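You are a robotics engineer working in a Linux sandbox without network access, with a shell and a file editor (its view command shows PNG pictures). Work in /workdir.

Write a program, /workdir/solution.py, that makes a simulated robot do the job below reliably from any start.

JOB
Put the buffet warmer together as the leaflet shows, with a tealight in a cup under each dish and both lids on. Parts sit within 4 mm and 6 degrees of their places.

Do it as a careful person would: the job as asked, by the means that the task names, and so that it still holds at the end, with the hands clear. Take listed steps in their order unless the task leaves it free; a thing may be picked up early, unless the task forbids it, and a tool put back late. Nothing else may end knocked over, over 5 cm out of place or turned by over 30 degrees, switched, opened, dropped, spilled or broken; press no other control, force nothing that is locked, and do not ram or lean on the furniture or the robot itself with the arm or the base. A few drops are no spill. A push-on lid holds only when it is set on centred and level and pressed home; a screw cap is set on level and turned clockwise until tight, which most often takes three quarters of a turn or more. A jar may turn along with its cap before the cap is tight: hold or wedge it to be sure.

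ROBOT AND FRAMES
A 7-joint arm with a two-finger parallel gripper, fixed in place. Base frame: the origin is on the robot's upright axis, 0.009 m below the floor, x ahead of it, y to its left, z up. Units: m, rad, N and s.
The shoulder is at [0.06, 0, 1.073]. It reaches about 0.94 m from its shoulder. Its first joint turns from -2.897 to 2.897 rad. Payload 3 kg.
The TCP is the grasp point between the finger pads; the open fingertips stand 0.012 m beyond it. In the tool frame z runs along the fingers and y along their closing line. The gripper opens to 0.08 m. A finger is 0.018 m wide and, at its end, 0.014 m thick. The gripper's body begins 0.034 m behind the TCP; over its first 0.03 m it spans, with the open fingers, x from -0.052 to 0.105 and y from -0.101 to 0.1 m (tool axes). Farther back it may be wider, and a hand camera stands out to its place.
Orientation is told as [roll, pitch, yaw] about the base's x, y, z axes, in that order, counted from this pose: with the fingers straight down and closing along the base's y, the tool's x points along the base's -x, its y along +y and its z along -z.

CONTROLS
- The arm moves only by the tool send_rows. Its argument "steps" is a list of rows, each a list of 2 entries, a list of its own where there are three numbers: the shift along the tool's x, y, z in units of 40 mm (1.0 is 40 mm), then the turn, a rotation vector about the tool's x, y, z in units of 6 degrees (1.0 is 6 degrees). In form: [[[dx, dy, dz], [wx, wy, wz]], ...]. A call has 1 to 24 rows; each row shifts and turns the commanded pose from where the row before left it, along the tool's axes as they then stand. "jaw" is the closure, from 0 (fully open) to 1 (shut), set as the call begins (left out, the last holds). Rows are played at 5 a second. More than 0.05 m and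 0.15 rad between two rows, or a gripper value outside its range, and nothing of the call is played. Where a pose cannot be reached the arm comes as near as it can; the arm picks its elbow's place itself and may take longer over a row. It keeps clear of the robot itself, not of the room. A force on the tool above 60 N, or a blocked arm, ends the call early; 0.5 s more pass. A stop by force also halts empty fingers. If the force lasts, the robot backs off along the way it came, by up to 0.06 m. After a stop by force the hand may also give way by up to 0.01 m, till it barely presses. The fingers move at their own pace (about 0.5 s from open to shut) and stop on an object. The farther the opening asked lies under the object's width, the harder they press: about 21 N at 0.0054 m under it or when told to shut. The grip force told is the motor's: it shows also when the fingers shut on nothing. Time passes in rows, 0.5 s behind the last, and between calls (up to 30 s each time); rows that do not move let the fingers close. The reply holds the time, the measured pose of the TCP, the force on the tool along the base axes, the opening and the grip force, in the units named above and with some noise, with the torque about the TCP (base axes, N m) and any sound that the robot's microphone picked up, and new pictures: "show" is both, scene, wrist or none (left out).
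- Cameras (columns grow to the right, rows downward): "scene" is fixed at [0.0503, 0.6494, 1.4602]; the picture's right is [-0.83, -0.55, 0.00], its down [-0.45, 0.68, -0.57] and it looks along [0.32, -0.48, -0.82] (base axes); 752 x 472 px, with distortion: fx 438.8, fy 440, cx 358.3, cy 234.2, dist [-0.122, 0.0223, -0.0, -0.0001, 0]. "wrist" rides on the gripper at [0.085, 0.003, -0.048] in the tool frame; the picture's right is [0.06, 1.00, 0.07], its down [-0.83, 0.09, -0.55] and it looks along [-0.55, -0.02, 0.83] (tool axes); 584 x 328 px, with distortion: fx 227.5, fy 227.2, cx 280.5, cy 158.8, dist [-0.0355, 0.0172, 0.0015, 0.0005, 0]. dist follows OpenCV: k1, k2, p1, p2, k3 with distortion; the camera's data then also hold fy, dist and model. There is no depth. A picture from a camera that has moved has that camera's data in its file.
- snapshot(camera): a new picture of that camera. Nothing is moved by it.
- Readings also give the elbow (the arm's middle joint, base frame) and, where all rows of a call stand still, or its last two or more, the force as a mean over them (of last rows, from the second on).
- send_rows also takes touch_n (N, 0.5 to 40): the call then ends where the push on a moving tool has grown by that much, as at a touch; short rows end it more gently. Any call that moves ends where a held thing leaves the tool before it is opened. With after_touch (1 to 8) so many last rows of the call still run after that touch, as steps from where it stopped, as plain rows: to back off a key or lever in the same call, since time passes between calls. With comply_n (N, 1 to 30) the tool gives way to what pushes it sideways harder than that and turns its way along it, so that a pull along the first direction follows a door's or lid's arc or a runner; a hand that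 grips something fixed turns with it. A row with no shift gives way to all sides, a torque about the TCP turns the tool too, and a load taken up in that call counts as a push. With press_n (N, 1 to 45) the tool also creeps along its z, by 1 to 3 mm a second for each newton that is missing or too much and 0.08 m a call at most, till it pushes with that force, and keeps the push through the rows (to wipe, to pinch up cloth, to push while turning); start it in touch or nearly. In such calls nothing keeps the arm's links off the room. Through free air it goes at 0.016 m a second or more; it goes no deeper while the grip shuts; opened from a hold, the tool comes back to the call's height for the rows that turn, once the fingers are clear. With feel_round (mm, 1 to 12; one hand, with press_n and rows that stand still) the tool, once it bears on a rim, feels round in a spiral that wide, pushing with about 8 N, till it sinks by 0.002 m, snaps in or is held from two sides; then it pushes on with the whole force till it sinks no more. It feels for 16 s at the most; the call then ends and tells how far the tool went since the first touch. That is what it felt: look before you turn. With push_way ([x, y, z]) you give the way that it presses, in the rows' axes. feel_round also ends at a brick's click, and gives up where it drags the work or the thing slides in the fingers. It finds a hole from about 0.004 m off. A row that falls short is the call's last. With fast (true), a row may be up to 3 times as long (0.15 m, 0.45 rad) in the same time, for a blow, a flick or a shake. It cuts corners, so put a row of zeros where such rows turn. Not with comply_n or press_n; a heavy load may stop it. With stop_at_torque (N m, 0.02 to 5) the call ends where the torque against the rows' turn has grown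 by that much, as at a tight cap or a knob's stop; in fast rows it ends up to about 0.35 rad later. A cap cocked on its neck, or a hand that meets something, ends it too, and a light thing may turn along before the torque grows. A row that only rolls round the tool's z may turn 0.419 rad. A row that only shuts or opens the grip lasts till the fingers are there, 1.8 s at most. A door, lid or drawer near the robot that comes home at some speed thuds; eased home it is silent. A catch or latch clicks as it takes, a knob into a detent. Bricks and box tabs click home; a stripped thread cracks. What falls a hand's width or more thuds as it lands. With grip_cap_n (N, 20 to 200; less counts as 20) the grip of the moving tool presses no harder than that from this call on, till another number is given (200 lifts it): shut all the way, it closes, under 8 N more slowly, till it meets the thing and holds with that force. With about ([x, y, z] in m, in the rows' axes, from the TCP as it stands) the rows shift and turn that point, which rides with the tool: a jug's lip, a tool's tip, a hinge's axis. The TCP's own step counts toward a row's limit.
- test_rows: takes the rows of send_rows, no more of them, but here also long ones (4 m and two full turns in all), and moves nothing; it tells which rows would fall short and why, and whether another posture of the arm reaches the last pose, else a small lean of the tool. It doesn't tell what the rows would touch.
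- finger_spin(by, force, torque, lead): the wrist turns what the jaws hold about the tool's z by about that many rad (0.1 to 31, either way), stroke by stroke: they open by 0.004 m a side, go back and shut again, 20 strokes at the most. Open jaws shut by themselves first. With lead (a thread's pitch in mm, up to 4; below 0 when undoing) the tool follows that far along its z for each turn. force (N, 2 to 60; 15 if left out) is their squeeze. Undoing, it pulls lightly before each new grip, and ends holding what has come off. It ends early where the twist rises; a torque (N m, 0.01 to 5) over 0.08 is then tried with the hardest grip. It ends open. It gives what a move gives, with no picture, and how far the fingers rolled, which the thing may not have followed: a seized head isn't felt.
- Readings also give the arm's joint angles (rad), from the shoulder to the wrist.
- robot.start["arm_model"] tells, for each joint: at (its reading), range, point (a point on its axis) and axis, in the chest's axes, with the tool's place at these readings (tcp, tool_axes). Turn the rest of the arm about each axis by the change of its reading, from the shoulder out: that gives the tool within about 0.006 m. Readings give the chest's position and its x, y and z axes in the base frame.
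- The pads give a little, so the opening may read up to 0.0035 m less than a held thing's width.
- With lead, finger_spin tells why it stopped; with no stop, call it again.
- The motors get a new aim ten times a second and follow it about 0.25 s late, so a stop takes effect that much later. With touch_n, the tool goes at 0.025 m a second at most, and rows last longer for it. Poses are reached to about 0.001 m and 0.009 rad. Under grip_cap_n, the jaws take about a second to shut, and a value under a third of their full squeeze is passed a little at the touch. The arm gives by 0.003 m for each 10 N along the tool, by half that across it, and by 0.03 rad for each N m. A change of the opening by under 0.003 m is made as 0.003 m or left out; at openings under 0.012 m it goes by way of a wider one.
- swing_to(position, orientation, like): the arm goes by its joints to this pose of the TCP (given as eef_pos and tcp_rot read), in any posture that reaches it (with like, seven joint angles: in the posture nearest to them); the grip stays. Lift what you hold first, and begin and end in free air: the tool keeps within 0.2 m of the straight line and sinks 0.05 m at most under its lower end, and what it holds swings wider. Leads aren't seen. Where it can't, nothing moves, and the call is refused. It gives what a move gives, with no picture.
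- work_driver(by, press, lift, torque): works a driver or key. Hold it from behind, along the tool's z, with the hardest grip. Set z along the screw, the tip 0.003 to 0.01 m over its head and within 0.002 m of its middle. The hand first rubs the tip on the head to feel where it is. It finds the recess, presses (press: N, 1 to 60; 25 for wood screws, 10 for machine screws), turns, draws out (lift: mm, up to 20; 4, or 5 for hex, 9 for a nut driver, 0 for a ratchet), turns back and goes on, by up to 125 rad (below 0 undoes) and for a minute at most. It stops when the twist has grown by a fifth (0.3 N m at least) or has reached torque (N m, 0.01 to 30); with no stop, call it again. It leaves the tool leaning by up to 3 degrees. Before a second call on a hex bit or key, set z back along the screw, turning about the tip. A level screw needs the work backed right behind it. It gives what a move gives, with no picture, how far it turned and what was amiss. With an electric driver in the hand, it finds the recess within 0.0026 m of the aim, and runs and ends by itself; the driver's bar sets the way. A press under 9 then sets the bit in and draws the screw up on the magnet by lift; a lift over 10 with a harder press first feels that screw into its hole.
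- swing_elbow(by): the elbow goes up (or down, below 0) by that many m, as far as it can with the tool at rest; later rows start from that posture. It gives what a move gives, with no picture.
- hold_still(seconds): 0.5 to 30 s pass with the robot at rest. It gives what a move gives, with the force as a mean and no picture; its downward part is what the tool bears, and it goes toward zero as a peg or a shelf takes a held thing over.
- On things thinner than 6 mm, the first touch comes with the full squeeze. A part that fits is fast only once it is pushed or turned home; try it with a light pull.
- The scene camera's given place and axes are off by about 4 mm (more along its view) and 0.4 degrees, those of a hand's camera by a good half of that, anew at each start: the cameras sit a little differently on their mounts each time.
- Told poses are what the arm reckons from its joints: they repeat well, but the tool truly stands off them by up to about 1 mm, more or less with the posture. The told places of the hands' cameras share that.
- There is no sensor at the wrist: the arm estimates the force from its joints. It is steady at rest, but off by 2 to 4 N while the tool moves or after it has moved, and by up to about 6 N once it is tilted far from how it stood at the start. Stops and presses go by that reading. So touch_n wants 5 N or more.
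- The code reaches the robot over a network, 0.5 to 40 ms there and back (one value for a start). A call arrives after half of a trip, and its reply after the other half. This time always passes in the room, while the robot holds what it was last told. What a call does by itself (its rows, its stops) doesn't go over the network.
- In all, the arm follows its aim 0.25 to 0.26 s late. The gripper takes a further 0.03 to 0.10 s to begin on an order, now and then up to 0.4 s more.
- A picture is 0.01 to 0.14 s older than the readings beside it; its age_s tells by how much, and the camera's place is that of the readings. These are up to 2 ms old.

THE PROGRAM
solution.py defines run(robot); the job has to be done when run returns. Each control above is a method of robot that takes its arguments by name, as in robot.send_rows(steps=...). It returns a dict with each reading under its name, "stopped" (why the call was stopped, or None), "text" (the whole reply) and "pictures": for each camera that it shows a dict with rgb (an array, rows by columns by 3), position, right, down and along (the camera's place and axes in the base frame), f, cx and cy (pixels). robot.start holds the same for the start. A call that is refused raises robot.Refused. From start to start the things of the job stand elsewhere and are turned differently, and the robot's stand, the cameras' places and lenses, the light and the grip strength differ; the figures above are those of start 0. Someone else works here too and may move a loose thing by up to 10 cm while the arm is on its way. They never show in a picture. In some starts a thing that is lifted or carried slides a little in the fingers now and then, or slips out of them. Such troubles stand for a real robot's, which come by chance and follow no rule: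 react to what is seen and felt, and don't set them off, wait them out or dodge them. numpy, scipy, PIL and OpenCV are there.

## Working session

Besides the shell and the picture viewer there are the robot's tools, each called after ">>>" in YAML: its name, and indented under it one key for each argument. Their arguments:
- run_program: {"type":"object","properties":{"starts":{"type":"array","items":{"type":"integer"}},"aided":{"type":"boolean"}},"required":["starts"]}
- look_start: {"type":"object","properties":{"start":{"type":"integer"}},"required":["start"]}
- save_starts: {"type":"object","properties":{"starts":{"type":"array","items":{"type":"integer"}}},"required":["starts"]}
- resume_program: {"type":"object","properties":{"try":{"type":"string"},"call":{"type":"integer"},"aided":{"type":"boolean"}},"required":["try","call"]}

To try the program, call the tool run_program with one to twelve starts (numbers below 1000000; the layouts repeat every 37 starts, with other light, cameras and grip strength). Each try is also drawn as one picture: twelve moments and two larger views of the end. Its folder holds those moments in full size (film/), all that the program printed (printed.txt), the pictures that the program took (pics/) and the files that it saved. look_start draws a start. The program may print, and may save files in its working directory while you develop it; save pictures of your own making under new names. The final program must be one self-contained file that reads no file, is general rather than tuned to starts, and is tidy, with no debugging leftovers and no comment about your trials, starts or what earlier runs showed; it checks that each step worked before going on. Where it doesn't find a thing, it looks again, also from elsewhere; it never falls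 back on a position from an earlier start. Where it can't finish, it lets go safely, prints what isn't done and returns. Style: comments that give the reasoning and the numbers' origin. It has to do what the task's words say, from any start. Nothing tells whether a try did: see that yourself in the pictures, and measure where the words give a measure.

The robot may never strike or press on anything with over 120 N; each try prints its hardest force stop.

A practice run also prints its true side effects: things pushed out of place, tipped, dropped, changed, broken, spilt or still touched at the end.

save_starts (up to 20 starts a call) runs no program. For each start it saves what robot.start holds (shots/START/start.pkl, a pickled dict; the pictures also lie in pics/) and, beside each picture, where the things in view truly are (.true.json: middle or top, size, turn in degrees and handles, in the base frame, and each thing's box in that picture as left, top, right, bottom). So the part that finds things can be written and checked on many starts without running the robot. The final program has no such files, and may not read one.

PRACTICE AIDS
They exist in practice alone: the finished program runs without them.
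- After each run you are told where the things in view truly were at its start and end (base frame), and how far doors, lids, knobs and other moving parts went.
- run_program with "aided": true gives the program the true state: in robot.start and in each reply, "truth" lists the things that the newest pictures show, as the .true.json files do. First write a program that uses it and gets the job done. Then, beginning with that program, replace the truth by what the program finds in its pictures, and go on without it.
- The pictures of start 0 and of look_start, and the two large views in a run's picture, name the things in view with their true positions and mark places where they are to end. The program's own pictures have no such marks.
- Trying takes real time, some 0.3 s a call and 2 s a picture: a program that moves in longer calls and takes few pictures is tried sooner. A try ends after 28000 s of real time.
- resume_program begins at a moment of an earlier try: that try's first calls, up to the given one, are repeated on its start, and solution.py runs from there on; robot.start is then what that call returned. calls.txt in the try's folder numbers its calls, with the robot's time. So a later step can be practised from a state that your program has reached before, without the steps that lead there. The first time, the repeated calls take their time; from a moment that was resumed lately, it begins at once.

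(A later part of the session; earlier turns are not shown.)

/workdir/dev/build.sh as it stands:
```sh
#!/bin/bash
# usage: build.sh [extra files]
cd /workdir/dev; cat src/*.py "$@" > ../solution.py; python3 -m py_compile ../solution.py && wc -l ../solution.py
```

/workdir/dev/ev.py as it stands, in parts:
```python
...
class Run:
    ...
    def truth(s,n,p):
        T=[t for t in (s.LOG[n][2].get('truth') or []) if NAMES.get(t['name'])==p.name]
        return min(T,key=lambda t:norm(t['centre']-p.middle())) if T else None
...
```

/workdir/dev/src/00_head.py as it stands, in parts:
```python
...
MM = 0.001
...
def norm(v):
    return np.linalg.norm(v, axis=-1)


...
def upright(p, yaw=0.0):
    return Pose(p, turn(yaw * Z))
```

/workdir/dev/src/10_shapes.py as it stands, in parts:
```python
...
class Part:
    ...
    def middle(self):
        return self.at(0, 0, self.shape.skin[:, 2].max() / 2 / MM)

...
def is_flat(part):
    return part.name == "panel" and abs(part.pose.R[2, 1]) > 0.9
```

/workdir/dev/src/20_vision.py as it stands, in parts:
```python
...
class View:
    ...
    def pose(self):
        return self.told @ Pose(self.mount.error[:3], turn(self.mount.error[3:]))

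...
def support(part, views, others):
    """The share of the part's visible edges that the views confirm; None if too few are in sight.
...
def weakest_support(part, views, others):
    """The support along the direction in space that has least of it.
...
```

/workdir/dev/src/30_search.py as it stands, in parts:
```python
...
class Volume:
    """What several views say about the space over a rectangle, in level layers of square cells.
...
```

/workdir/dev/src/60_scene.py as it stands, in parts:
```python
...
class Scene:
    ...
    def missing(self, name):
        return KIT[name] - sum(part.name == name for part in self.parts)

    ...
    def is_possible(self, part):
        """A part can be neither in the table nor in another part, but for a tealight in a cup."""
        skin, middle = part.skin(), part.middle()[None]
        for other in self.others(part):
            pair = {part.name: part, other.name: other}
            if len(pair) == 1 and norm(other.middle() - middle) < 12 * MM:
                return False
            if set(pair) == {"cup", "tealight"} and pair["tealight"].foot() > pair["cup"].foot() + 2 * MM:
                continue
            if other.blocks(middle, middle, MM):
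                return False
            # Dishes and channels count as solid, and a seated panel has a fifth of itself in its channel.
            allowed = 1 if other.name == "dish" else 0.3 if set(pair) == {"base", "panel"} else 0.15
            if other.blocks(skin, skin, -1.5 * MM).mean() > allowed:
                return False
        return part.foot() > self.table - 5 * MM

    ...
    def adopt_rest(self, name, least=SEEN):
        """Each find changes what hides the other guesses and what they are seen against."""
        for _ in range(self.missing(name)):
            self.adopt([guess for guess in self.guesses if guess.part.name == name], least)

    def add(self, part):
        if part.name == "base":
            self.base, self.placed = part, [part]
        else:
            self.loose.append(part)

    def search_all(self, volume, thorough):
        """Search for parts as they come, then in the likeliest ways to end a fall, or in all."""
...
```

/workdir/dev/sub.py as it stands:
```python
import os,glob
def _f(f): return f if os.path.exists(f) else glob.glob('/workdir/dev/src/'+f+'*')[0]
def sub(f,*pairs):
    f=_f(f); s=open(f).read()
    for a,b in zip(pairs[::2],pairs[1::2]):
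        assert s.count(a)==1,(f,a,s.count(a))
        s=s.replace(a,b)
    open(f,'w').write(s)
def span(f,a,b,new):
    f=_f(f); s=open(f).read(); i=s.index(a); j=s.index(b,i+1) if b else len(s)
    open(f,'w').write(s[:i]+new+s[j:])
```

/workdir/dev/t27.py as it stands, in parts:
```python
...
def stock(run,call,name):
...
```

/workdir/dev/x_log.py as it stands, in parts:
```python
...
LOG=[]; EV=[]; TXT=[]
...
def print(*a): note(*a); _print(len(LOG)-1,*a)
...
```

```bash
cd /workdir/dev; cat src/70_job.py
```

```text
# ---------------------------------------------------------------- building

MOST_SETBACKS = 20

# How far a part may sit off its grip, along and about the tool's axes. Flat pads leave it free
# only in their own plane; the frame, a dish and a panel held by a tab also sag, and a knob may roll.
IN_HAND = {name: np.array([2 * MM, 0.3 * MM, 2 * MM, 0.003, 0.04, 0.001]) for name in STEPS}
IN_HAND["frame"] = np.array([2 * MM, 0.3 * MM, 2 * MM, 0.04, 0.04, 0.001])
IN_HAND["panel"] = np.array([2 * MM, 0.5 * MM, 2 * MM, 0.02, 0.04, 0.02])
IN_HAND["dish"] = np.array([2 * MM, 0.5 * MM, 2 * MM, 0.06, 0.04, 0.001])
IN_HAND["lid"] = np.array([2 * MM, 0.5 * MM, 2 * MM, 0.02, 0.04, 0.04])
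DISH_SAG = np.radians(2)

# Should a part catch on its seat's edge, it is aimed this much to each side in turn.
ASIDES = MM * np.array([(0, 0, 0), (0, 0, 0), (0, 1.5, 0), (0, -1.5, 0), (1.5, 0, 0), (-1.5, 0, 0)])


def offset(part, seat):
    return part.middle() - part.moved_to(seat.pose).middle()


def slid(part, hand):
    """Where its weight may have taken a held part: straight down, or a fallen panel round its tab."""
    depth = part.top() - (hand @ tip_points(0))[:, 2].min()
    poses = [part.pose.shifted(-sink * Z) for sink in np.arange(3 * MM, depth, 1.5 * MM)]
    axis = rising_axis(part.pose)
    if part.name == "panel" and abs(axis @ hand.R[:, 1]) > 0.7:
        poses += [part.pose.turned(swing * axis, part.at(*PINCHED_TAB)).shifted(-sink * Z)
                  for sink in (0, 3 * MM, 6 * MM) for swing in np.arange(-0.15, part.pose.tilt + 0.15, 0.05)]
    return poses


def is_sunk(part, seat):
    """Is the part down in its seat, well within the 4 mm and 6 degrees asked, but for leaning panels?"""
    off = offset(part, seat)
    play = 9 * MM if part.name in ("panel", "frame") else 3.2 * MM
    askew = abs(wrap(part.pose.yaw - seat.pose.yaw, np.pi)) if part.shape.period else 0
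    # A seated part may seem 1.5 mm too high at one side; one that hangs on a rim or a tab, 4 mm at least.
    rise = off[2] + np.max(part.shape.skin[:, :2] @ part.pose.R[2, :2])
    return norm(off[:2]) < play and abs(rise) < 2.7 * MM and askew < 0.06 and part.pose.tilt < 0.1


class Builder:
    """Takes the leaflet's steps in their order, and repeats one until it is seen to have worked."""

    def __init__(self, robot):
        self.arm = Arm(robot)
        self.scene = Scene(self.arm)
        self.tried = []         # grips that have failed in this step
        self.spot = None        # where the work is, and so where to look after a setback
        self.held = None        # the part in the fingers,
        self.hold = None        # its pose in the tool's frame
        self.origin = None      # and the pose that it was taken from

    def lacking(self):
        """The steps that are still open, each with its number of parts."""
        names = [part.name for part in self.scene.placed]
        return {name: step.count - names.count(name) for name, step in STEPS.items()
                if names.count(name) < step.count}

    def free_seats(self, name):
        step, placed = STEPS[name], self.scene.placed
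        seats = [Seat(carrier, upright(np.array(place) * MM * carrier.scale, step.yaw))
                 for carrier in placed if carrier.name == step.carrier for place in step.places]
        return [seat for seat in seats
                if not any(part.name == name and norm(offset(part, seat)) < 0.02 for part in placed)]

    def off_place(self, point):
        """How far a point is beside the nearest of the places, as they are counted from the base."""
        return min(((point - self.scene.base.at(*place)) * (1, 1, 0)
                    for step in STEPS.values() for place in step.places), key=norm)

    def accept(self, part):
        """Count a loose part as placed if it sits in one of the free seats."""
        part.seat = next((seat for seat in self.free_seats(part.name) if is_sunk(part, seat)), None)
        if part.seat:
            self.scene.loose.remove(part)
            self.scene.placed.append(part)
            self.tried = []
            # Its height and lean are known better from the seat than from the pictures.
            if part.name != "panel":
                part.pose = upright(part.middle(), part.pose.yaw).at_height(part.seat.pose.p[2])
        return bool(part.seat)

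    def plan(self, parts):
        """The best move of one of these parts to a seat. A fallen panel may have to go by way of its board."""
        scene, best, options = self.scene, None, []
        for part in parts:
            strays = [other for other in scene.loose if other is not part]
            seats = [seat for seat in self.free_seats(part.name) if not part.moved_to(seat.pose).lies_under(strays)]
            options.append((part, Planner(scene, part), seats))
        for part, planner, seats in options:
            best = planner.best(part, seats, self.tried, best.cost if best else np.inf) or best
        for part, planner, seats in options:
            if not best and part.name == "panel":
                best = planner.best(part, planner.lay_byes(part, seats), self.tried)
        return best

    def review(self, views):
        for gone in self.scene.review(views, self.spot):
            self.spot = gone.middle()
            raise Setback(f"a {gone.name} is not where it should be")

    def examine(self, part, yaw, last=False):
        """Measure a part and its neighbours from close by: along `yaw`, first or `last`, and from the side."""
        arm, scene = self.arm, self.scene
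        self.spot = part.middle()
        aside = yaw - np.copysign(1.4, yaw - bearing(self.spot - arm.shoulder) - 0.8)
        scene.travel(arm.pose.at_height(max(arm.pose.p[2], scene.table + 0.17)))
        arm.grip(FULL_OPENING)
        views = [scene.look(self.spot, way) for way in ((aside, yaw) if last else (yaw, aside))]
        self.review(views)
        if not part.shape.period:
            part.pose = true_way_up(part, views, scene.others(part))
        if not scene.confirm(part, views):
            raise Setback(f"the {part.name} cannot be made out")

    def grasp(self, plan):
        arm, scene = self.arm, self.scene
        part, grip = plan.part, plan.grip
        arm.grip(grip.opening)
        # The last look is taken with the fingertips 25 mm over the part.
        rise = part.top() - (part.pose @ grip.hand).p[2] + 37 * MM
        scene.travel((part.pose @ grip.hand).shifted(rise * Z))
        share = scene.track(part, [scene.picture()], SLID)
        # From so low, a fallen panel's black paint may shine; there the fingers have to tell.
        if share is not None and share < (GONE + SEEN) / 2 and not is_flat(part):
            raise Setback(f"the {part.name} has been moved")
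        hand = part.pose @ grip.hand
        self.tried.append(hand)
        up = unit(Z - hand.R[:, 1] * hand.R[2, 1])
        near = hand.shifted((rise - 20 * MM) * up)
        arm.go(near, touch_n=8)
        arm.settle(near, near.p)
        self.close_on(part, grip)

    def close_on(self, part, grip):
        arm, hand = self.arm, part.pose @ grip.hand
        arm.move(hand, stride=0.003, touch_n=6)
        if norm(arm.pose.p - hand.p) > 4 * MM:
            raise Setback(f"the hand met something on its way to the {part.name}")
        # A tealight is wax in thin foil; the rest is steel.
        arm.grip(0, 6, grip_cap_n=25 if part.name == "tealight" else 60)
        if not 0.6 * grip.width < arm.opening < grip.width + 4 * MM:
            arm.grip(grip.opening)
            raise Setback(f"the fingers missed the {part.name}")
        # The pads centre the part and turn it square to themselves; other errors stay.
        error = hand.inv() @ arm.pose
        self.hold = (grip.hand @ Pose(error.p * (1, 0, 1), turn(rotvec(error.R) * Y))).inv()
        self.held, self.origin, arm.load_width = part, arm.pose @ self.hold, arm.opening

    def see_hold(self):
        """Measure how the held part sits in the fingers. Returns the view."""
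        arm, scene, part = self.arm, self.scene, self.held
        view = scene.picture()
        arm.check_hold()
        part.pose = arm.pose @ self.hold
        others, slides = scene.others(part), slid(part, arm.pose)
        if part.name == "panel" and abs(self.hold.R[1, 1]) > 0.7:
            part.pose = locate_edge_on(part, view, others, arm.pose, slides)
        else:
            pose, share = locate(part, [view], others, IN_HAND[part.name], arm.pose, slides)
            part.pose = pose if share and share > SEEN else part.pose
        self.hold = arm.pose.inv() @ part.pose
        return view

    def lift(self):
        self.arm.go(self.arm.pose.shifted(25 * MM * Z), stride=0.006)

    def comes_along(self, grip):
        """Lift the part that has just been gripped. Returns whether it is still as deep in the fingers."""
        self.lift()
        if self.held.name == "dish":
            self.hold = self.hold.turned(np.copysign(DISH_SAG, self.hold.p[1]) * X, np.zeros(3))
        self.see_hold()
        return norm((self.hold @ grip.hand).p) < 7 * MM

    def pick_up(self, plan):
        self.grasp(plan)
        if not self.comes_along(plan.grip):
            # The fingers stay around it while they take it anew, or a panel could topple.
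            self.arm.move(self.origin @ self.hold.inv(), stride=1.5 * MM, touch_n=6)
            self.open_hand(plan.grip.opening)
            self.close_on(plan.part, plan.grip)
            if not self.comes_along(plan.grip):
                raise Setback(f"the {plan.part.name} keeps sliding in the fingers")

    def stand_up(self, plan):
        """Make use of it if a fallen panel swings about its tab. Returns a new plan."""
        arm, panel = self.arm, plan.part
        planner, seats, yaw = Planner(self.scene, panel), self.free_seats("panel"), arm.spin(arm.pose)
        to_foot = heading(yaw) @ (panel.pose.p - arm.pose.p)
        leans_out = self.hold.R[2, 2] < -np.cos(np.radians(55))
        if leans_out:
            # Swinging under its whole weight, it would work its way out of the pads' corners.
            arm.play(planner.raising(panel, arm.pose))
        arm.go(arm.pose.at_height(self.scene.table + 0.17), stride=0.008)
        self.see_hold()
        if not leans_out:
            # Friction stops the swing early; turning the fingers the panel's way takes up some of the rest.
            self.scene.travel(arm.drawn_in(hand_pose(arm.pose.p + 0.07 * Z, yaw, np.copysign(0.35, to_foot))), panel)
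            self.see_hold()
        self.origin = Pose(self.origin.p, panel.pose.R)
        grip = plan.grip._replace(hand=self.hold.inv())
        plan = planner.best(panel, seats, given=grip) or planner.best(panel, planner.lay_byes(panel, seats), given=grip)
        if not plan:
            raise Setback("the panel hangs so that it cannot be set in")
        return plan

    def carry(self, goal):
        """Take the held part to 25 mm over where it would begin to sink into a seat at the goal."""
        part = self.held
        part.pose = self.arm.pose @ self.hold
        hand = goal.shifted((STEPS[part.name].entry * part.scale + 25) * MM * Z) @ self.hold.inv()
        # Turning on the spot is no small move: the gripper's body is 0.2 m wide.
        if norm((goal.p - part.pose.p)[:2]) < 12 * MM and norm(rotvec(goal.R @ part.pose.R.T)) < 0.12:
            self.arm.go(hand, stride=0.006)
        else:
            self.scene.travel(hand, part)

    def sight_in(self, seat):
        """See the held part and what it goes onto in one picture, so that the camera's errors cancel."""
        view, carrier = self.see_hold(), seat.carrier
        # A dish goes wherever the frame sways.
        for part in (carrier.seat.carrier, carrier) if carrier.name == "dish" else (carrier,):
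            share = self.scene.track(part, [view], IN_SEAT[part.name])
            if share is not None and share < GONE and part in self.scene.placed:
                self.spot = part.middle()
                raise Setback(f"the {part.name} is not where it was")

    def aim(self, plan):
        """So that the parts' plays do not add up, 0.6 mm of each is spent toward the true place."""
        seat, off = plan.seat.pose, self.off_place(plan.seat.pose.p)
        seat = seat.shifted(-unit(off) * min(norm(off), 0.6 * MM))
        return seat @ release(self.held, self.hold.inv(), self.arm.opening, plan.tilt)

    def lower(self, goal):
        """Lower the held part gently toward the goal, until it is there or touches something."""
        arm, part = self.arm, self.held
        depth = (STEPS[part.name].entry * part.scale + 4) * MM
        over = goal.shifted(depth * Z)
        arm.move(over @ self.hold.inv(), touch_n=8)
        arm.settle(over @ self.hold.inv(), over.p)
        arm.check_hold()
        # Half a millimetre too deep presses with under 2 N. A stop comes 0.25 s late, so slowly.
        down = goal.p - (arm.pose @ self.hold).p - 0.5 * MM * Z
        if arm.move(arm.pose.shifted(down), stride=max(1.5 * MM, depth / 22), touch_n=6):
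            arm.move(arm.pose.shifted(MM * Z))
        arm.check_hold()

    def is_down(self, goal):
        return (self.arm.pose @ self.hold).p[2] - goal.p[2] < STEPS[self.held.name].slack * MM

    def open_hand(self, opening):
        arm = self.arm
        self.scene.shift(self.held, arm.pose @ self.hold @ self.held.pose.inv())
        self.held, arm.load_width = None, 0
        arm.grip(opening, 4)

    def let_go(self):
        """Open just enough to be clear of the part, and rise slowly until the fingers are past it."""
        self.open_hand(self.arm.opening + 10 * MM)
        self.arm.move(self.arm.pose.shifted(0.04 * Z), stride=0.01)

    def set_down(self, plan):
        part, seat = plan.part, plan.seat
        for aside in ASIDES:
            self.carry(self.aim(plan))
            self.sight_in(seat)
            self.lower(self.aim(plan) @ Pose(aside))
            # The far end of the frame can pry the fingers apart before a touch is felt.
            if part.name == "frame" and self.is_down(self.aim(plan)):
                self.sight_in(seat)
            # A part that is only half righted is laid on its seat, where it cannot roll away.
            if norm(plan.tilt) > 0.7:
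                return self.let_go()
            if self.is_down(self.aim(plan)):
                self.let_go()
                part.pose = seat.pose
                return
            self.lift()
        raise Setback(f"the {part.name} does not go into its seat")

    def put_back(self):
        for aside in ASIDES[1:]:
            self.carry(self.origin)
            self.lower(self.origin @ Pose(aside))
            if self.is_down(self.origin):
                break
        self.let_go()

    def drag(self, panel):
        """Slide a flat panel into reach under the fingertips, whose pads hold it better than the table does."""
        arm = self.arm
        path = Planner(self.scene, panel).pull(panel, self.free_seats("panel"))
        if path:
            arm.grip(PULL_OPENING)
            self.scene.travel(path[0].shifted(20 * MM * Z))
            arm.move(path[0].shifted(-3 * MM * Z), stride=1.5 * MM, touch_n=6)
            for goal in path[1:]:
                down = (-Z @ arm.pose.R).tolist()
                if arm.move(goal.at_height(arm.pose.p[2]), stride=5 * MM, twist=0.04, press_n=8, push_way=down):
                    break
            panel.pose = arm.pose @ path[0].inv() @ panel.pose
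            self.spot = panel.middle()

    def tip_back(self, dish):
        """Push the top of a dish that lies on its side; after 20 mm it rolls back onto its foot."""
        planner, skin = Planner(self.scene, dish), dish.skin()
        top, back = skin[skin[:, 2] > dish.top() - 5 * MM].mean(0), -heading(bearing(dish.pose.R[:, 2]))
        strokes = [[hand_pose(top + by * MM * back, yaw, lean) for by in (-28, 30)]
                   for lean in (0, 0.3, -0.3) for yaw in np.radians(np.arange(0, 360, 30))]
        costs = [sum(planner.cost(hand, 0, np.inf) for hand in stroke) for stroke in strokes]
        if min(costs) < np.inf:
            start, end = strokes[np.argmin(costs)]
            self.arm.grip(0)
            self.scene.travel(start)
            self.arm.move(end, stride=3 * MM, touch_n=8)

    def add_one(self, name):
        arm = self.arm
        loose = [part for part in self.scene.loose if part.name == name]
        if not loose:
            raise Setback(f"no {name} is in sight")
        # What has fallen onto the warmer may sit in a seat already, or block one.
        part, plan = min(loose, key=lambda part: norm(self.off_place(part.middle()))), self.plan(loose)
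        if plan and norm(self.off_place(part.middle())) > 0.01:
            part = plan.part
        self.examine(part, arm.spin(plan.part.pose @ plan.grip.hand if plan else arm.pose), last=True)
        if self.accept(part):
            return
        if name == "dish" and part.pose.tilt > 1:
            self.tip_back(part)
            raise Setback("the dish lay on its side")
        plan = self.plan([part])
        if not plan:
            if is_flat(part):
                self.drag(part)
            raise Setback(f"the {name} could not be gripped where it was")
        self.pick_up(plan)
        if name == "panel" and norm(rotvec(self.hold.R @ plan.grip.hand.R)) > 0.1:
            plan = self.stand_up(plan)
        self.set_down(plan)
        self.examine(part, arm.spin(arm.pose))
        if not self.accept(part):
            raise Setback(f"the {name} does not yet sit right")

    def is_crooked(self, part):
        """Has a placed part, which can still be reached, used up more than its share of the 4 mm allowed?"""
        framed = "frame" not in self.lacking()
        if part.name == "panel":
            # It stands by itself up to 1.7 degrees. Once the frame is on, it goes with that.
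            return part.pose.tilt > np.radians(1) and not framed
        # A dish stays within its play of the frame and of its lid.
        limits = {"frame": 1.7 * MM, "lid": 2.3 * MM} if framed else {"tealight": 2.8 * MM}
        return norm(self.off_place(part.middle())) > limits.get(part.name, np.inf)

    def set_straight(self, part):
        """Slide a crooked part to its place without taking it out."""
        arm = self.arm
        plan = Planner(self.scene, part).best(part, [part.seat], self.tried)
        if plan:
            self.examine(part, arm.spin(part.pose @ plan.grip.hand), last=True)
        if plan and self.is_crooked(part):
            self.grasp(plan)
            seat = part.seat.pose
            goal = upright(seat.p - self.off_place(seat.p), part.pose.yaw + wrap(seat.yaw - part.pose.yaw, np.pi))
            hand = goal.at_height(self.origin.p[2] + PANEL_FALL * (part.name == "panel")) @ self.hold.inv()
            arm.settle(hand, hand.p)
            self.let_go()
            self.examine(part, arm.spin(arm.pose))

    def inspect(self):
        """Measure the finished warmer and its base in the same pictures."""
        scene = self.scene
        self.spot = scene.base.middle()
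        views = scene.corner_views()
        scene.track(scene.base, views, 2 * SLID)
        self.review(views)

    def straighten(self):
        """Set all crooked parts straight, in up to three rounds."""
        for rounds_left in (3, 2, 1, 0):
            if not self.lacking():
                self.inspect()
            if not rounds_left or not any(map(self.is_crooked, self.scene.placed)):
                break
            for part in filter(self.is_crooked, self.scene.placed):
                self.set_straight(part)

    def withdraw(self):
        """Put back what is held, and rise clear of everything."""
        arm = self.arm
        try:
            if self.held:
                arm.check_hold()
                self.put_back()
        except Setback:
            self.held.pose = arm.pose @ self.hold
            self.spot = self.held.middle()
            if not arm.has_lost_load():
                arm.move(arm.pose.at_height(self.scene.table + 14 * MM), stride=0.003, touch_n=6)
                self.let_go()
            self.held, arm.load_width = None, 0
        arm.move(arm.pose.at_height(max(arm.pose.p[2], self.scene.table + 0.23)), stride=0.015)
        arm.grip(FULL_OPENING)
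        arm.unwind(hand_pose(arm.pose.p, bearing(arm.pose.p - arm.shoulder)))

    def build(self):
        for attempt in range(MOST_SETBACKS):
            # Steps of the golden angle never repeat a view.
            self.scene.slant = 0.6 * np.sin(2.4 * attempt)
            try:
                if self.spot is None:
                    self.scene.survey()
                    self.spot = self.scene.base.middle()
                else:
                    self.withdraw()
                    self.scene.take_stock(self.spot)
                # What has not been found cannot be kept clear of. Low parts may turn up later,
                # and so may a panel that the other one has fallen on.
                for name in filter(self.scene.missing, KIT):
                    if attempt < 2 or name == "panel" and not any(map(is_flat, self.scene.loose)):
                        raise Setback(f"a {name} has not been found")
                self.straighten()
                while self.lacking():
                    self.add_one(next(iter(self.lacking())))
                    self.straighten()
                for part in filter(self.is_crooked, self.scene.placed):
                    if norm(self.off_place(part.middle())) > 3.6 * MM:
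                        raise Setback(f"a {part.name} sits too far off its place")
                return
            except (Setback, self.arm.robot.Refused) as why:
                print(f"Setback: {why}.")
        raise Setback("there were too many setbacks")


def run(robot):
    builder = Builder(robot)
    try:
        builder.build()
        print("The buffet warmer is complete.")
    except Setback as why:
        left = ", ".join(f"{count} x {name}" for name, count in builder.lacking().items())
        print(f"Stopped, because {why}. Not done: {left or 'setting the top straight'}.")
    try:
        builder.withdraw()
    except robot.Refused as why:
        print(f"The hand could not be taken clear: {why}")
```

```bash
cd /workdir/dev; cat t27.py | head -40; cat nt.sh; ls ../runs | tail -30; ls -t /tmp/bash_jobs.*/ | head -3; for d in $(ls -td /tmp/bash_jobs.*/* | head -12); do grep -l "missing" $d/stdout 2>/dev/null; done
```

```text
# replay take_stock's local search on recorded views: t27.py RUN STOCKCALL NAME
from ev import *
import types,time
def stock(run,call,name):
    R=Run(run); e=[e for e in R.EV if e[0]=='stock' and e[1]-1==call][0]
    ns=[n for n in sorted(R.files) if n>call][:4]; V=[R.view(n,e[5]) for n in ns]
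    Sc=Scene(types.SimpleNamespace(shoulder=np.array([.06,0,1.07])))
    ps=[P(d) for d in e[3]+e[4]]; Sc.add(ps[0]); Sc.scale=ps[0].scale; Sc.table=ps[0].pose.p[2]
    spot=np.r_[e[2][0][:2],Sc.table]
    Sc.loose=ps[1:]
    if not Sc.missing(name): Sc.loose.remove(min([p for p in ps if p.name==name],key=lambda p:norm((p.middle()-spot)[:2])))
    return R,Sc,V,spot,ns
if __name__=='__main__':
    R,Sc,V,spot,ns=stock(sys.argv[1],int(sys.argv[2]),sys.argv[3]); t=time.time()
    Sc.search_all(Volume(V,upright(spot),(.22,.22)),thorough=True); print('missing',[n for n in KIT if Sc.missing(n)],time.time()-t)
    def line(p): 
        t=R.truth(ns[-1],p); return '%s err %s tilt %.0f/%d sup %.2f weak %.2f under %.2f'%(p.name,((p.middle()-t['centre'])*1e3).round(1),np.degrees(p.pose.tilt),t['tilt'],support(p,V,Sc.parts) or 0,weakest_support(p,V,Sc.parts),p.lies_under(Sc.others(p)))
    for g in sorted(Sc.guesses,key=lambda g:-g.score-(support(g.part,V,Sc.parts) or 0))[:6]: print('%.2f'%g.score,line(g.part))
    K=Sc.parts; Sc.adopt_rest(sys.argv[3]); print('ADOPT',[line(p) for p in Sc.parts if p not in K])
#!/bin/bash
# nt.sh RUN FROM TO [exclude-regex]
awk -v a=$2 -v b=$3 '$1>=a && $1<=b' /workdir/runs/$1/notes.txt | grep -Ev "${4:-zzzz}" | sed 's/ before err.*//; s/foot \[[^]]*\]//; s/; the commanded pose is//; s/send_rows stopped in //; s/the force on the tool changed[^[]*/touch /; s/, /,/g' | cut -c1-170
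033_start113
033_start114
033_start115
033_start116
033_start88
033_start89
033_start90
033_start91
033_start92
033_start93
034_start93
035_start93
036_start115
036_start117
036_start118
036_start119
036_start120
036_start121
036_start122
036_start123
036_start124
036_start125
036_start51
036_start90
037_start118
038_start118
039_start119
040_start119
041_start119
042_start119
8346bb463f04
/tmp/bash_jobs.1000/8346bb463f04/stdout
```

```bash
cd /workdir/dev; cat > /tmp/fl.py <<'E'
import pickle,glob,os,sys
sys.path.insert(0,'/workdir/dev')
for d in sorted(glob.glob('/workdir/runs/0[2-4]*')):
    f=d+'/notes.txt'
    if not os.path.exists(f): continue
    for l in open(f):
        if 'STOCK' in l and 'panel' in l: pass
E
grep -h "STOCK" ../runs/042_start119/notes.txt | head -20 | cut -c1-220; cat x_log.py | head -90
```

```text
  2 STOCK
 40 STOCK
 74 STOCK
108 STOCK
144 STOCK
181 STOCK
216 STOCK
252 STOCK

# ---- dev logging
import sys,pickle,time,traceback
np.set_printoptions(suppress=True,linewidth=200,precision=4)
NAMES={'warmer base':'base','top frame':'frame','side panel':'panel','burner cup':'cup','tealight':'tealight','small steel dish':'dish','small steel lid':'lid'}
LOG=[]; EV=[]; TXT=[]
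def note(*a): TXT.append('%3d '%(len(LOG)-1)+' '.join(str(x) for x in a))
def strip(r): return {**r,'pictures':{k:{a:b for a,b in p.items() if a!='rgb'} for k,p in r.get('pictures',{}).items()}}
def mm(v): return (np.asarray(v)*1000).round(1).tolist()
def dump(p): return (p.name,p.pose.p,p.pose.R,p.scale)
def vs_truth(p):
    T=[t for t in (LOG[-1][2].get('truth') or []) if NAMES.get(t['name'])==p.name]
    if not T: return ''
    t=min(T,key=lambda t:norm(t['centre']-p.middle())); return 'err %s tilt %.1f/%d'%(mm(p.middle()-t['centre']),np.degrees(p.pose.tilt),t['tilt'])
class Spy:
    def __init__(s,r): s.r=r; s.start=r.start; s.Refused=r.Refused; LOG.append(('start',{},strip(r.start)))
    def __getattr__(s,n):
        def f(**k):
            r=getattr(s.r,n)(**k); LOG.append((n,k,strip(r)))
            if r['stopped'] or n!='send_rows': note('  ',n,(r['stopped'] or '')[:70],r['eef_pos'],r['contact_force'],r['gripper_width'])
            return r
        return f
def wrap_method(cls,name):
    def deco(f):
        old=getattr(cls,name); setattr(cls,name,lambda s,*a,**k:f(old,s,*a,**k))
    return deco
@wrap_method(Scene,'picture')
def _(old,s):
    v=old(s); v.n=len(LOG)-1; return v
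@wrap_method(Scene,'track')
def _(old,s,p,V,*a,**k):
    b=dump(p); sh=old(s,p,V,*a,**k); EV.append(('track',[v.n for v in V],b,dump(p),[dump(q) for q in s.others(p)],s.mount.error,a,sh))
    if sh is not None and (sys._getframe(2).f_code.co_name!='review' or sh<.65 or norm(p.pose.p-b[1])>.002): note('track',p.name,len(V),'%.2f'%sh,mm(p.pose.p-b[1]),vs_truth(p))
    return sh
@wrap_method(Scene,'survey')
def _(old,s):
    old(s); EV.append(('survey',[0],dump(s.base),dump(s.base),[dump(q) for q in s.loose],s.mount.error)); note('survey',mm(s.mount.error),'scale %.4f table %.4f'%(s.scale,s.table),[n for n in KIT if s.missing(n)])
@wrap_method(Scene,'take_stock')
def _(old,s,*a):
    note('STOCK'); EV.append(('stock',len(LOG),a,[dump(q) for q in s.placed],[dump(q) for q in s.loose],s.mount.error)); K=s.parts; t=time.process_time(); old(s,*a); note('stock: missing',[n for n in KIT if s.missing(n)],[(p.name,vs_truth(p)) for p in s.parts if p not in K],'%.0fs'%(time.process_time()-t))
@wrap_method(Builder,'grasp')
def _(old,s,plan,*a):
    h=plan.part.pose@plan.grip.hand
    note('PICK',plan.part.name,'cost %.2f'%plan.cost,mm(plan.grip.hand.p),'lean',np.degrees(split_turn(plan.grip.hand.R)[1]).round(),'q',s.arm.posture(h)[0].round(2),plan.seat and (plan.seat.carrier.name,round(np.degrees(norm(plan.tilt))))); r=old(s,plan,*a); note('  held',s.arm.opening,s.arm.reply['grasp_force'],s.arm.joints); return r
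@wrap_method(Builder,'see_hold')
def _(old,s,*a):
    p=s.held; b=s.hold; r=old(s,*a); d=s.hold@b.inv(); EV.append(('hand',[len(LOG)-1],dump(p.moved_to(s.arm.pose@b)),dump(p),[dump(q) for q in s.scene.others(p)],s.scene.mount.error))
    note('  in hand',p.name,mm(d.p),np.degrees(rotvec(d.R)).round(1),'foot',mm(s.hold.p-b.p),s.arm.opening,vs_truth(p),'before',vs_truth(p.moved_to(s.arm.pose@b))); return r
@wrap_method(Builder,'accept')
def _(old,s,p):
    for seat in s.free_seats(p.name):
        seat=seat.pose
        if norm(seat.p-p.pose.p)<.03: note('  seat',p.name,mm(seat.R.T@(p.middle()-p.moved_to(seat).middle())),'tilt %.1f yaw %.1f'%(np.degrees(p.pose.tilt),np.degrees(wrap(p.pose.yaw-seat.yaw,np.pi))))
    return old(s,p)
@wrap_method(Builder,'is_down')
def _(old,s,g):
    r=old(s,g); note('  down',r,mm((s.arm.pose@s.hold).p-g.p),s.arm.force); return r
_run=run; _print=print
def print(*a): note(*a); _print(len(LOG)-1,*a)
def judge(spy):
    T=spy.send_rows(steps=[STILL],show='both').get('truth')
    if not T: return
    B=[t for l in LOG for t in l[2].get('truth') or [] if t['name']=='warmer base'][-1]
    b=upright([*B['centre'][:2],B['foot_top_z'][0]],np.radians(B['yaw'])); sc=[t['size'][0]/.28 for l in LOG for t in l[2].get('truth') or [] if t['name']=='top frame'][0]
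    out=[]
    for nm,x in (('cup',57),('tealight',57),('panel',122),('frame',0),('dish',57),('lid',57)):
        for l in LOG[::-1]:
            ts=[t for t in l[2].get('truth') or [] if NAMES.get(t['name'])==nm]
            if len(ts)>=KIT[nm]: break
        ds=[((b.inv()@t['centre'])*1000,t['tilt']) for t in ts]
        out.append(nm[0]+' '+' '.join('%.0f,%.0f,z%.0f'%(d[0]-np.sign(d[0])*x*sc,d[1],d[2]/sc)+('t%d'%tl if tl else '') for d,tl in ds))
    print('|'.join(out))
def run(robot):
    t=time.process_time(); spy=Spy(robot)
    try: _run(spy); judge(spy)
    except Exception: _print(traceback.format_exc()[-700:])
    note('cpu',time.process_time()-t); pickle.dump((LOG,EV),open('log.pkl','wb')); open('notes.txt','w').write('\n'.join(TXT)+'\n')
```

```bash
cd /workdir/dev; cat > t53.py <<'E'
import pickle,glob,os,numpy as np
for d in sorted(glob.glob('/workdir/runs/0[1-4]*')):
    f=d+'/log.pkl'
    if not os.path.exists(f):
        g=glob.glob(d+'/**/log.pkl',recursive=True)
        if not g: continue
        f=g[0]
    try: LOG,EV=pickle.load(open(f,'rb'))
    except Exception: continue
    seen=set(); out=[]
    for e in EV:
        if e[0]=='stock':
            n=e[1]; T=[]
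            for l in LOG[n:n+25]:
                ts=[t for t in l[2].get('truth') or [] if t['name']=='side panel' and t['tilt']>50]
                if len(ts)>len(T): T=ts
            key=tuple(np.round(np.array([t['centre'] for t in T]).ravel(),2))
            if T and key not in seen:
                seen.add(key); out.append('%s:%d'%(os.path.basename(d),n-1))
    if out: print(' '.join(out), len(glob.glob(d+'/pics/*.png')))
E
python3 t53.py
```

```text
012_start19:145 188
014_start11:206 205
015_start11:2 32
016_start11:2 30
017_start11:2 017_start11:45 38
018_start19:27 35
019_start19:70 39
020_start55:197 020_start55:272 73
022_start55:2 022_start55:106 022_start55:126 44
024_start55:2 024_start55:53 38
028_start45:203 028_start45:285 028_start45:334 028_start45:433 028_start45:507 028_start45:553 028_start45:628 331
030_start45:2 75
031_start81:252 166
033_start89:248 137
033_start90:258 77
033_start93:214 169
035_start93:2 035_start93:34 035_start93:58 035_start93:110 49
036_start119:210 036_start119:244 036_start119:286 036_start119:396 036_start119:426 036_start119:458 036_start119:500 119
039_start119:2 039_start119:65 039_start119:118 039_start119:220 039_start119:263 90
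040_start119:2 040_start119:33 040_start119:193 040_start119:218 117
041_start119:2 120
042_start119:2 120
```

```bash
cd /workdir/dev; cat > t54.py <<'E'
from t27 import *
for a in sys.argv[1:]:
  try:
    run,c=a.split(':'); R,Sc,V,spot,ns=stock(run,int(c),'panel'); t0=time.time()
    Sc.loose=[p for p in Sc.loose if p.name!='panel' or (not is_flat(p) and (support(p,V,Sc.parts) or 1)>.55)]
    K=Sc.parts
    Sc.search_all(Volume(V,upright(spot),(.22,.22)),thorough=True); m=Sc.missing('panel'); Sc.adopt_rest('panel')
    def line(p): 
        t=R.truth(ns[-1],p); sc=[g.score for g in Sc.guesses if g.part is p]
        return 'sc %.2f err %.0f tilt %.0f/%d sup %.2f weak %.2f'%(sc[0],norm(p.middle()-t['centre'])*1e3,np.degrees(p.pose.tilt),t['tilt'],support(p,V,Sc.parts) or 0,weakest_support(p,V,Sc.parts))
    print(a,'missing',m,'%.0fs'%(time.time()-t0),[line(p) for p in Sc.loose if p.name=='panel' and p not in K],flush=True)
  except Exception as e: print(a,repr(e))
E
(python3 t54.py 020_start55:197 020_start55:272 028_start45:203 028_start45:285 028_start45:334 028_start45:433 028_start45:507 031_start81:252 033_start89:248 > /tmp/a.txt &
python3 t54.py 033_start90:258 033_start93:214 035_start93:34 035_start93:58 036_start119:210 036_start119:244 036_start119:286 036_start119:396 041_start119:2 042_start119:2 > /tmp/b.txt; wait); cat /tmp/a.txt /tmp/b.txt
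```

```text
020_start55:197 missing 0 4s ['sc 0.57 err 0 tilt 100/100 sup 0.90 weak 0.77']
020_start55:272 missing 0 4s ['sc 0.82 err 1 tilt 93/94 sup 0.94 weak 0.83']
028_start45:203 missing 0 4s ['sc 0.83 err 1 tilt 94/94 sup 0.92 weak 0.84']
028_start45:285 missing 0 4s ['sc 0.42 err 0 tilt 90/90 sup 0.93 weak 0.86']
028_start45:334 missing 0 4s ['sc 0.45 err 1 tilt 90/90 sup 0.93 weak 0.85']
028_start45:433 missing 0 5s ['sc 0.46 err 1 tilt 90/90 sup 0.94 weak 0.88']
028_start45:507 missing 0 11s ['sc 0.65 err 0 tilt 90/90 sup 0.94 weak 0.89']
031_start81:252 missing 0 3s ['sc 0.48 err 1 tilt 77/78 sup 0.90 weak 0.79']
033_start89:248 missing 0 2s ['sc 0.55 err 1 tilt 78/79 sup 0.92 weak 0.83']
033_start90:258 missing 0 8s ['sc 0.49 err 1 tilt 2/0 sup 0.87 weak 0.13', 'sc 0.78 err 1 tilt 102/102 sup 0.96 weak 0.69']
033_start93:214 missing 0 5s ['sc 0.52 err 1 tilt 0/0 sup 0.84 weak 0.67', 'sc 0.71 err 0 tilt 95/95 sup 0.80 weak 0.75']
035_start93:34 missing 0 5s ['sc 0.87 err 1 tilt 95/95 sup 0.92 weak 0.84']
035_start93:58 missing 0 5s ['sc 0.79 err 1 tilt 94/95 sup 0.88 weak 0.81']
036_start119:210 missing 0 8s ['sc 0.46 err 1 tilt 83/84 sup 0.95 weak 0.82', 'sc 0.54 err 1 tilt 90/90 sup 0.98 weak 0.85']
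036_start119:244 missing 0 4s ['sc 0.47 err 1 tilt 100/101 sup 0.93 weak 0.57', 'sc 0.51 err 32 tilt 89/101 sup 0.77 weak 0.48']
036_start119:286 missing 0 4s ['sc 0.51 err 1 tilt 2/2 sup 0.84 weak 0.57', 'sc 0.66 err 1 tilt 101/101 sup 0.93 weak 0.83']
036_start119:396 missing 0 5s ['sc 0.91 err 1 tilt 90/90 sup 0.96 weak 0.88']
041_start119:2 missing 0 7s ['sc 0.46 err 1 tilt 84/84 sup 0.95 weak 0.84', 'sc 0.55 err 1 tilt 91/90 sup 0.98 weak 0.85']
042_start119:2 missing 0 7s ['sc 0.46 err 1 tilt 83/84 sup 0.96 weak 0.84', 'sc 0.54 err 1 tilt 90/90 sup 0.99 weak 0.85']
```

```bash
cd /workdir/dev; cat > /tmp/e.py <<'E'
from sub import *
sub('60','''            if len(pair) == 1 and norm(other.middle() - middle) < 12 * MM:
''','''            # Up to this far off, a part's own edges would bear out a second one of its kind.
            if len(pair) == 1 and norm(other.middle() - middle) < (50 if is_flat(other) else 12) * MM:
''')
E
PYTHONPATH=. python3 /tmp/e.py; ./build.sh x_log.py; python3 t54.py 036_start119:210 036_start119:244 042_start119:2; ./build.sh x_log.py x_resume.py h_panel.py; cat h_panel.py
```

```text
2169 ../solution.py
036_start119:210 missing 0 7s ['sc 0.46 err 1 tilt 83/84 sup 0.95 weak 0.82', 'sc 0.54 err 1 tilt 90/90 sup 0.98 weak 0.85']
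036_start119:244 missing 0 7s ['sc 0.47 err 1 tilt 100/101 sup 0.90 weak 0.75', 'sc 0.44 err 1 tilt 84/84 sup 0.96 weak 0.80']
042_start119:2 missing 0 7s ['sc 0.46 err 1 tilt 83/84 sup 0.96 weak 0.84', 'sc 0.54 err 1 tilt 90/90 sup 0.99 weak 0.85']
2196 ../solution.py
def hook(b): upto(b,'panel',8)
```

>>> resume_program:
  try: "036_start119"
  call: 210
  aided: true

```text
start 119: the program ran to its end; ended at 559 s after 87 calls; force stops 0; side effects: none; picture: runs/043_start119/film.png
truly, at the start (base frame, m): warmer base middle [0.453, 0.59, 0.75], turned -33.0 degrees; top frame middle [0.331, 0.457, 0.751], turned -49.0 degrees; side panel middle [0.603, 0.409, 0.795], turned 142.0 degrees; burner cup middle [0.648, 0.22, 0.745], turned -99.0 degrees; tealight middle [0.515, 0.304, 0.756], turned -153.0 degrees; small steel dish middle [0.177, 0.805, 0.769], turned -127.0 degrees; small steel lid middle [0.283, 0.666, 0.761], turned -65.0 degrees; side panel middle [0.623, 0.457, 0.795], turned 147.0 degrees; burner cup middle [0.729, 0.334, 0.745], turned -117.0 degrees; tealight middle [0.588, 0.286, 0.756], turned -156.0 degrees; small steel dish middle [0.043, 0.723, 0.769], turned 83.0 degrees; small steel lid middle [0.146, 0.622, 0.761], turned -58.0 degrees; slotted board middle [0.568, 0.363, 0.749], turned -34.0 degrees
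truly, at the end (base frame, m): warmer base middle [0.453, 0.59, 0.75], turned -33.0 degrees; top frame middle [0.331, 0.457, 0.751], turned -49.0 degrees; side panel middle [0.359, 0.652, 0.796], turned -124.0 degrees; burner cup middle [0.497, 0.561, 0.753], turned -51.0 degrees; tealight middle [0.409, 0.619, 0.761], turned -139.0 degrees; small steel dish middle [0.177, 0.805, 0.769], turned -127.0 degrees; small steel lid middle [0.283, 0.666, 0.761], turned -65.0 degrees; side panel middle [0.547, 0.527, 0.796], turned 57.0 degrees; burner cup middle [0.41, 0.619, 0.753], turned -64.0 degrees; tealight middle [0.497, 0.56, 0.761], turned -160.0 degrees; small steel dish middle [0.043, 0.723, 0.769], turned 83.0 degrees; small steel lid middle [0.146, 0.622, 0.761], turned -58.0 degrees; serving board middle [0.142, 0.72, 0.742], turned -51.0 degrees; buffet warmer leaflet middle [0.685, 0.743, 0.87], turned -46.0 degrees; slotted board middle [0.569, 0.362, 0.749], turned -34.0 degrees
87 c -0,-0,z16 1,1,z16|t 0,0,z25 1,-1,z25|p 0,1,z63 0,-2,z63|f -30,-178,z14|d -296,30,z34 -364,-112,z34|l -131,-29,z25t5 -222,-140,z25
```

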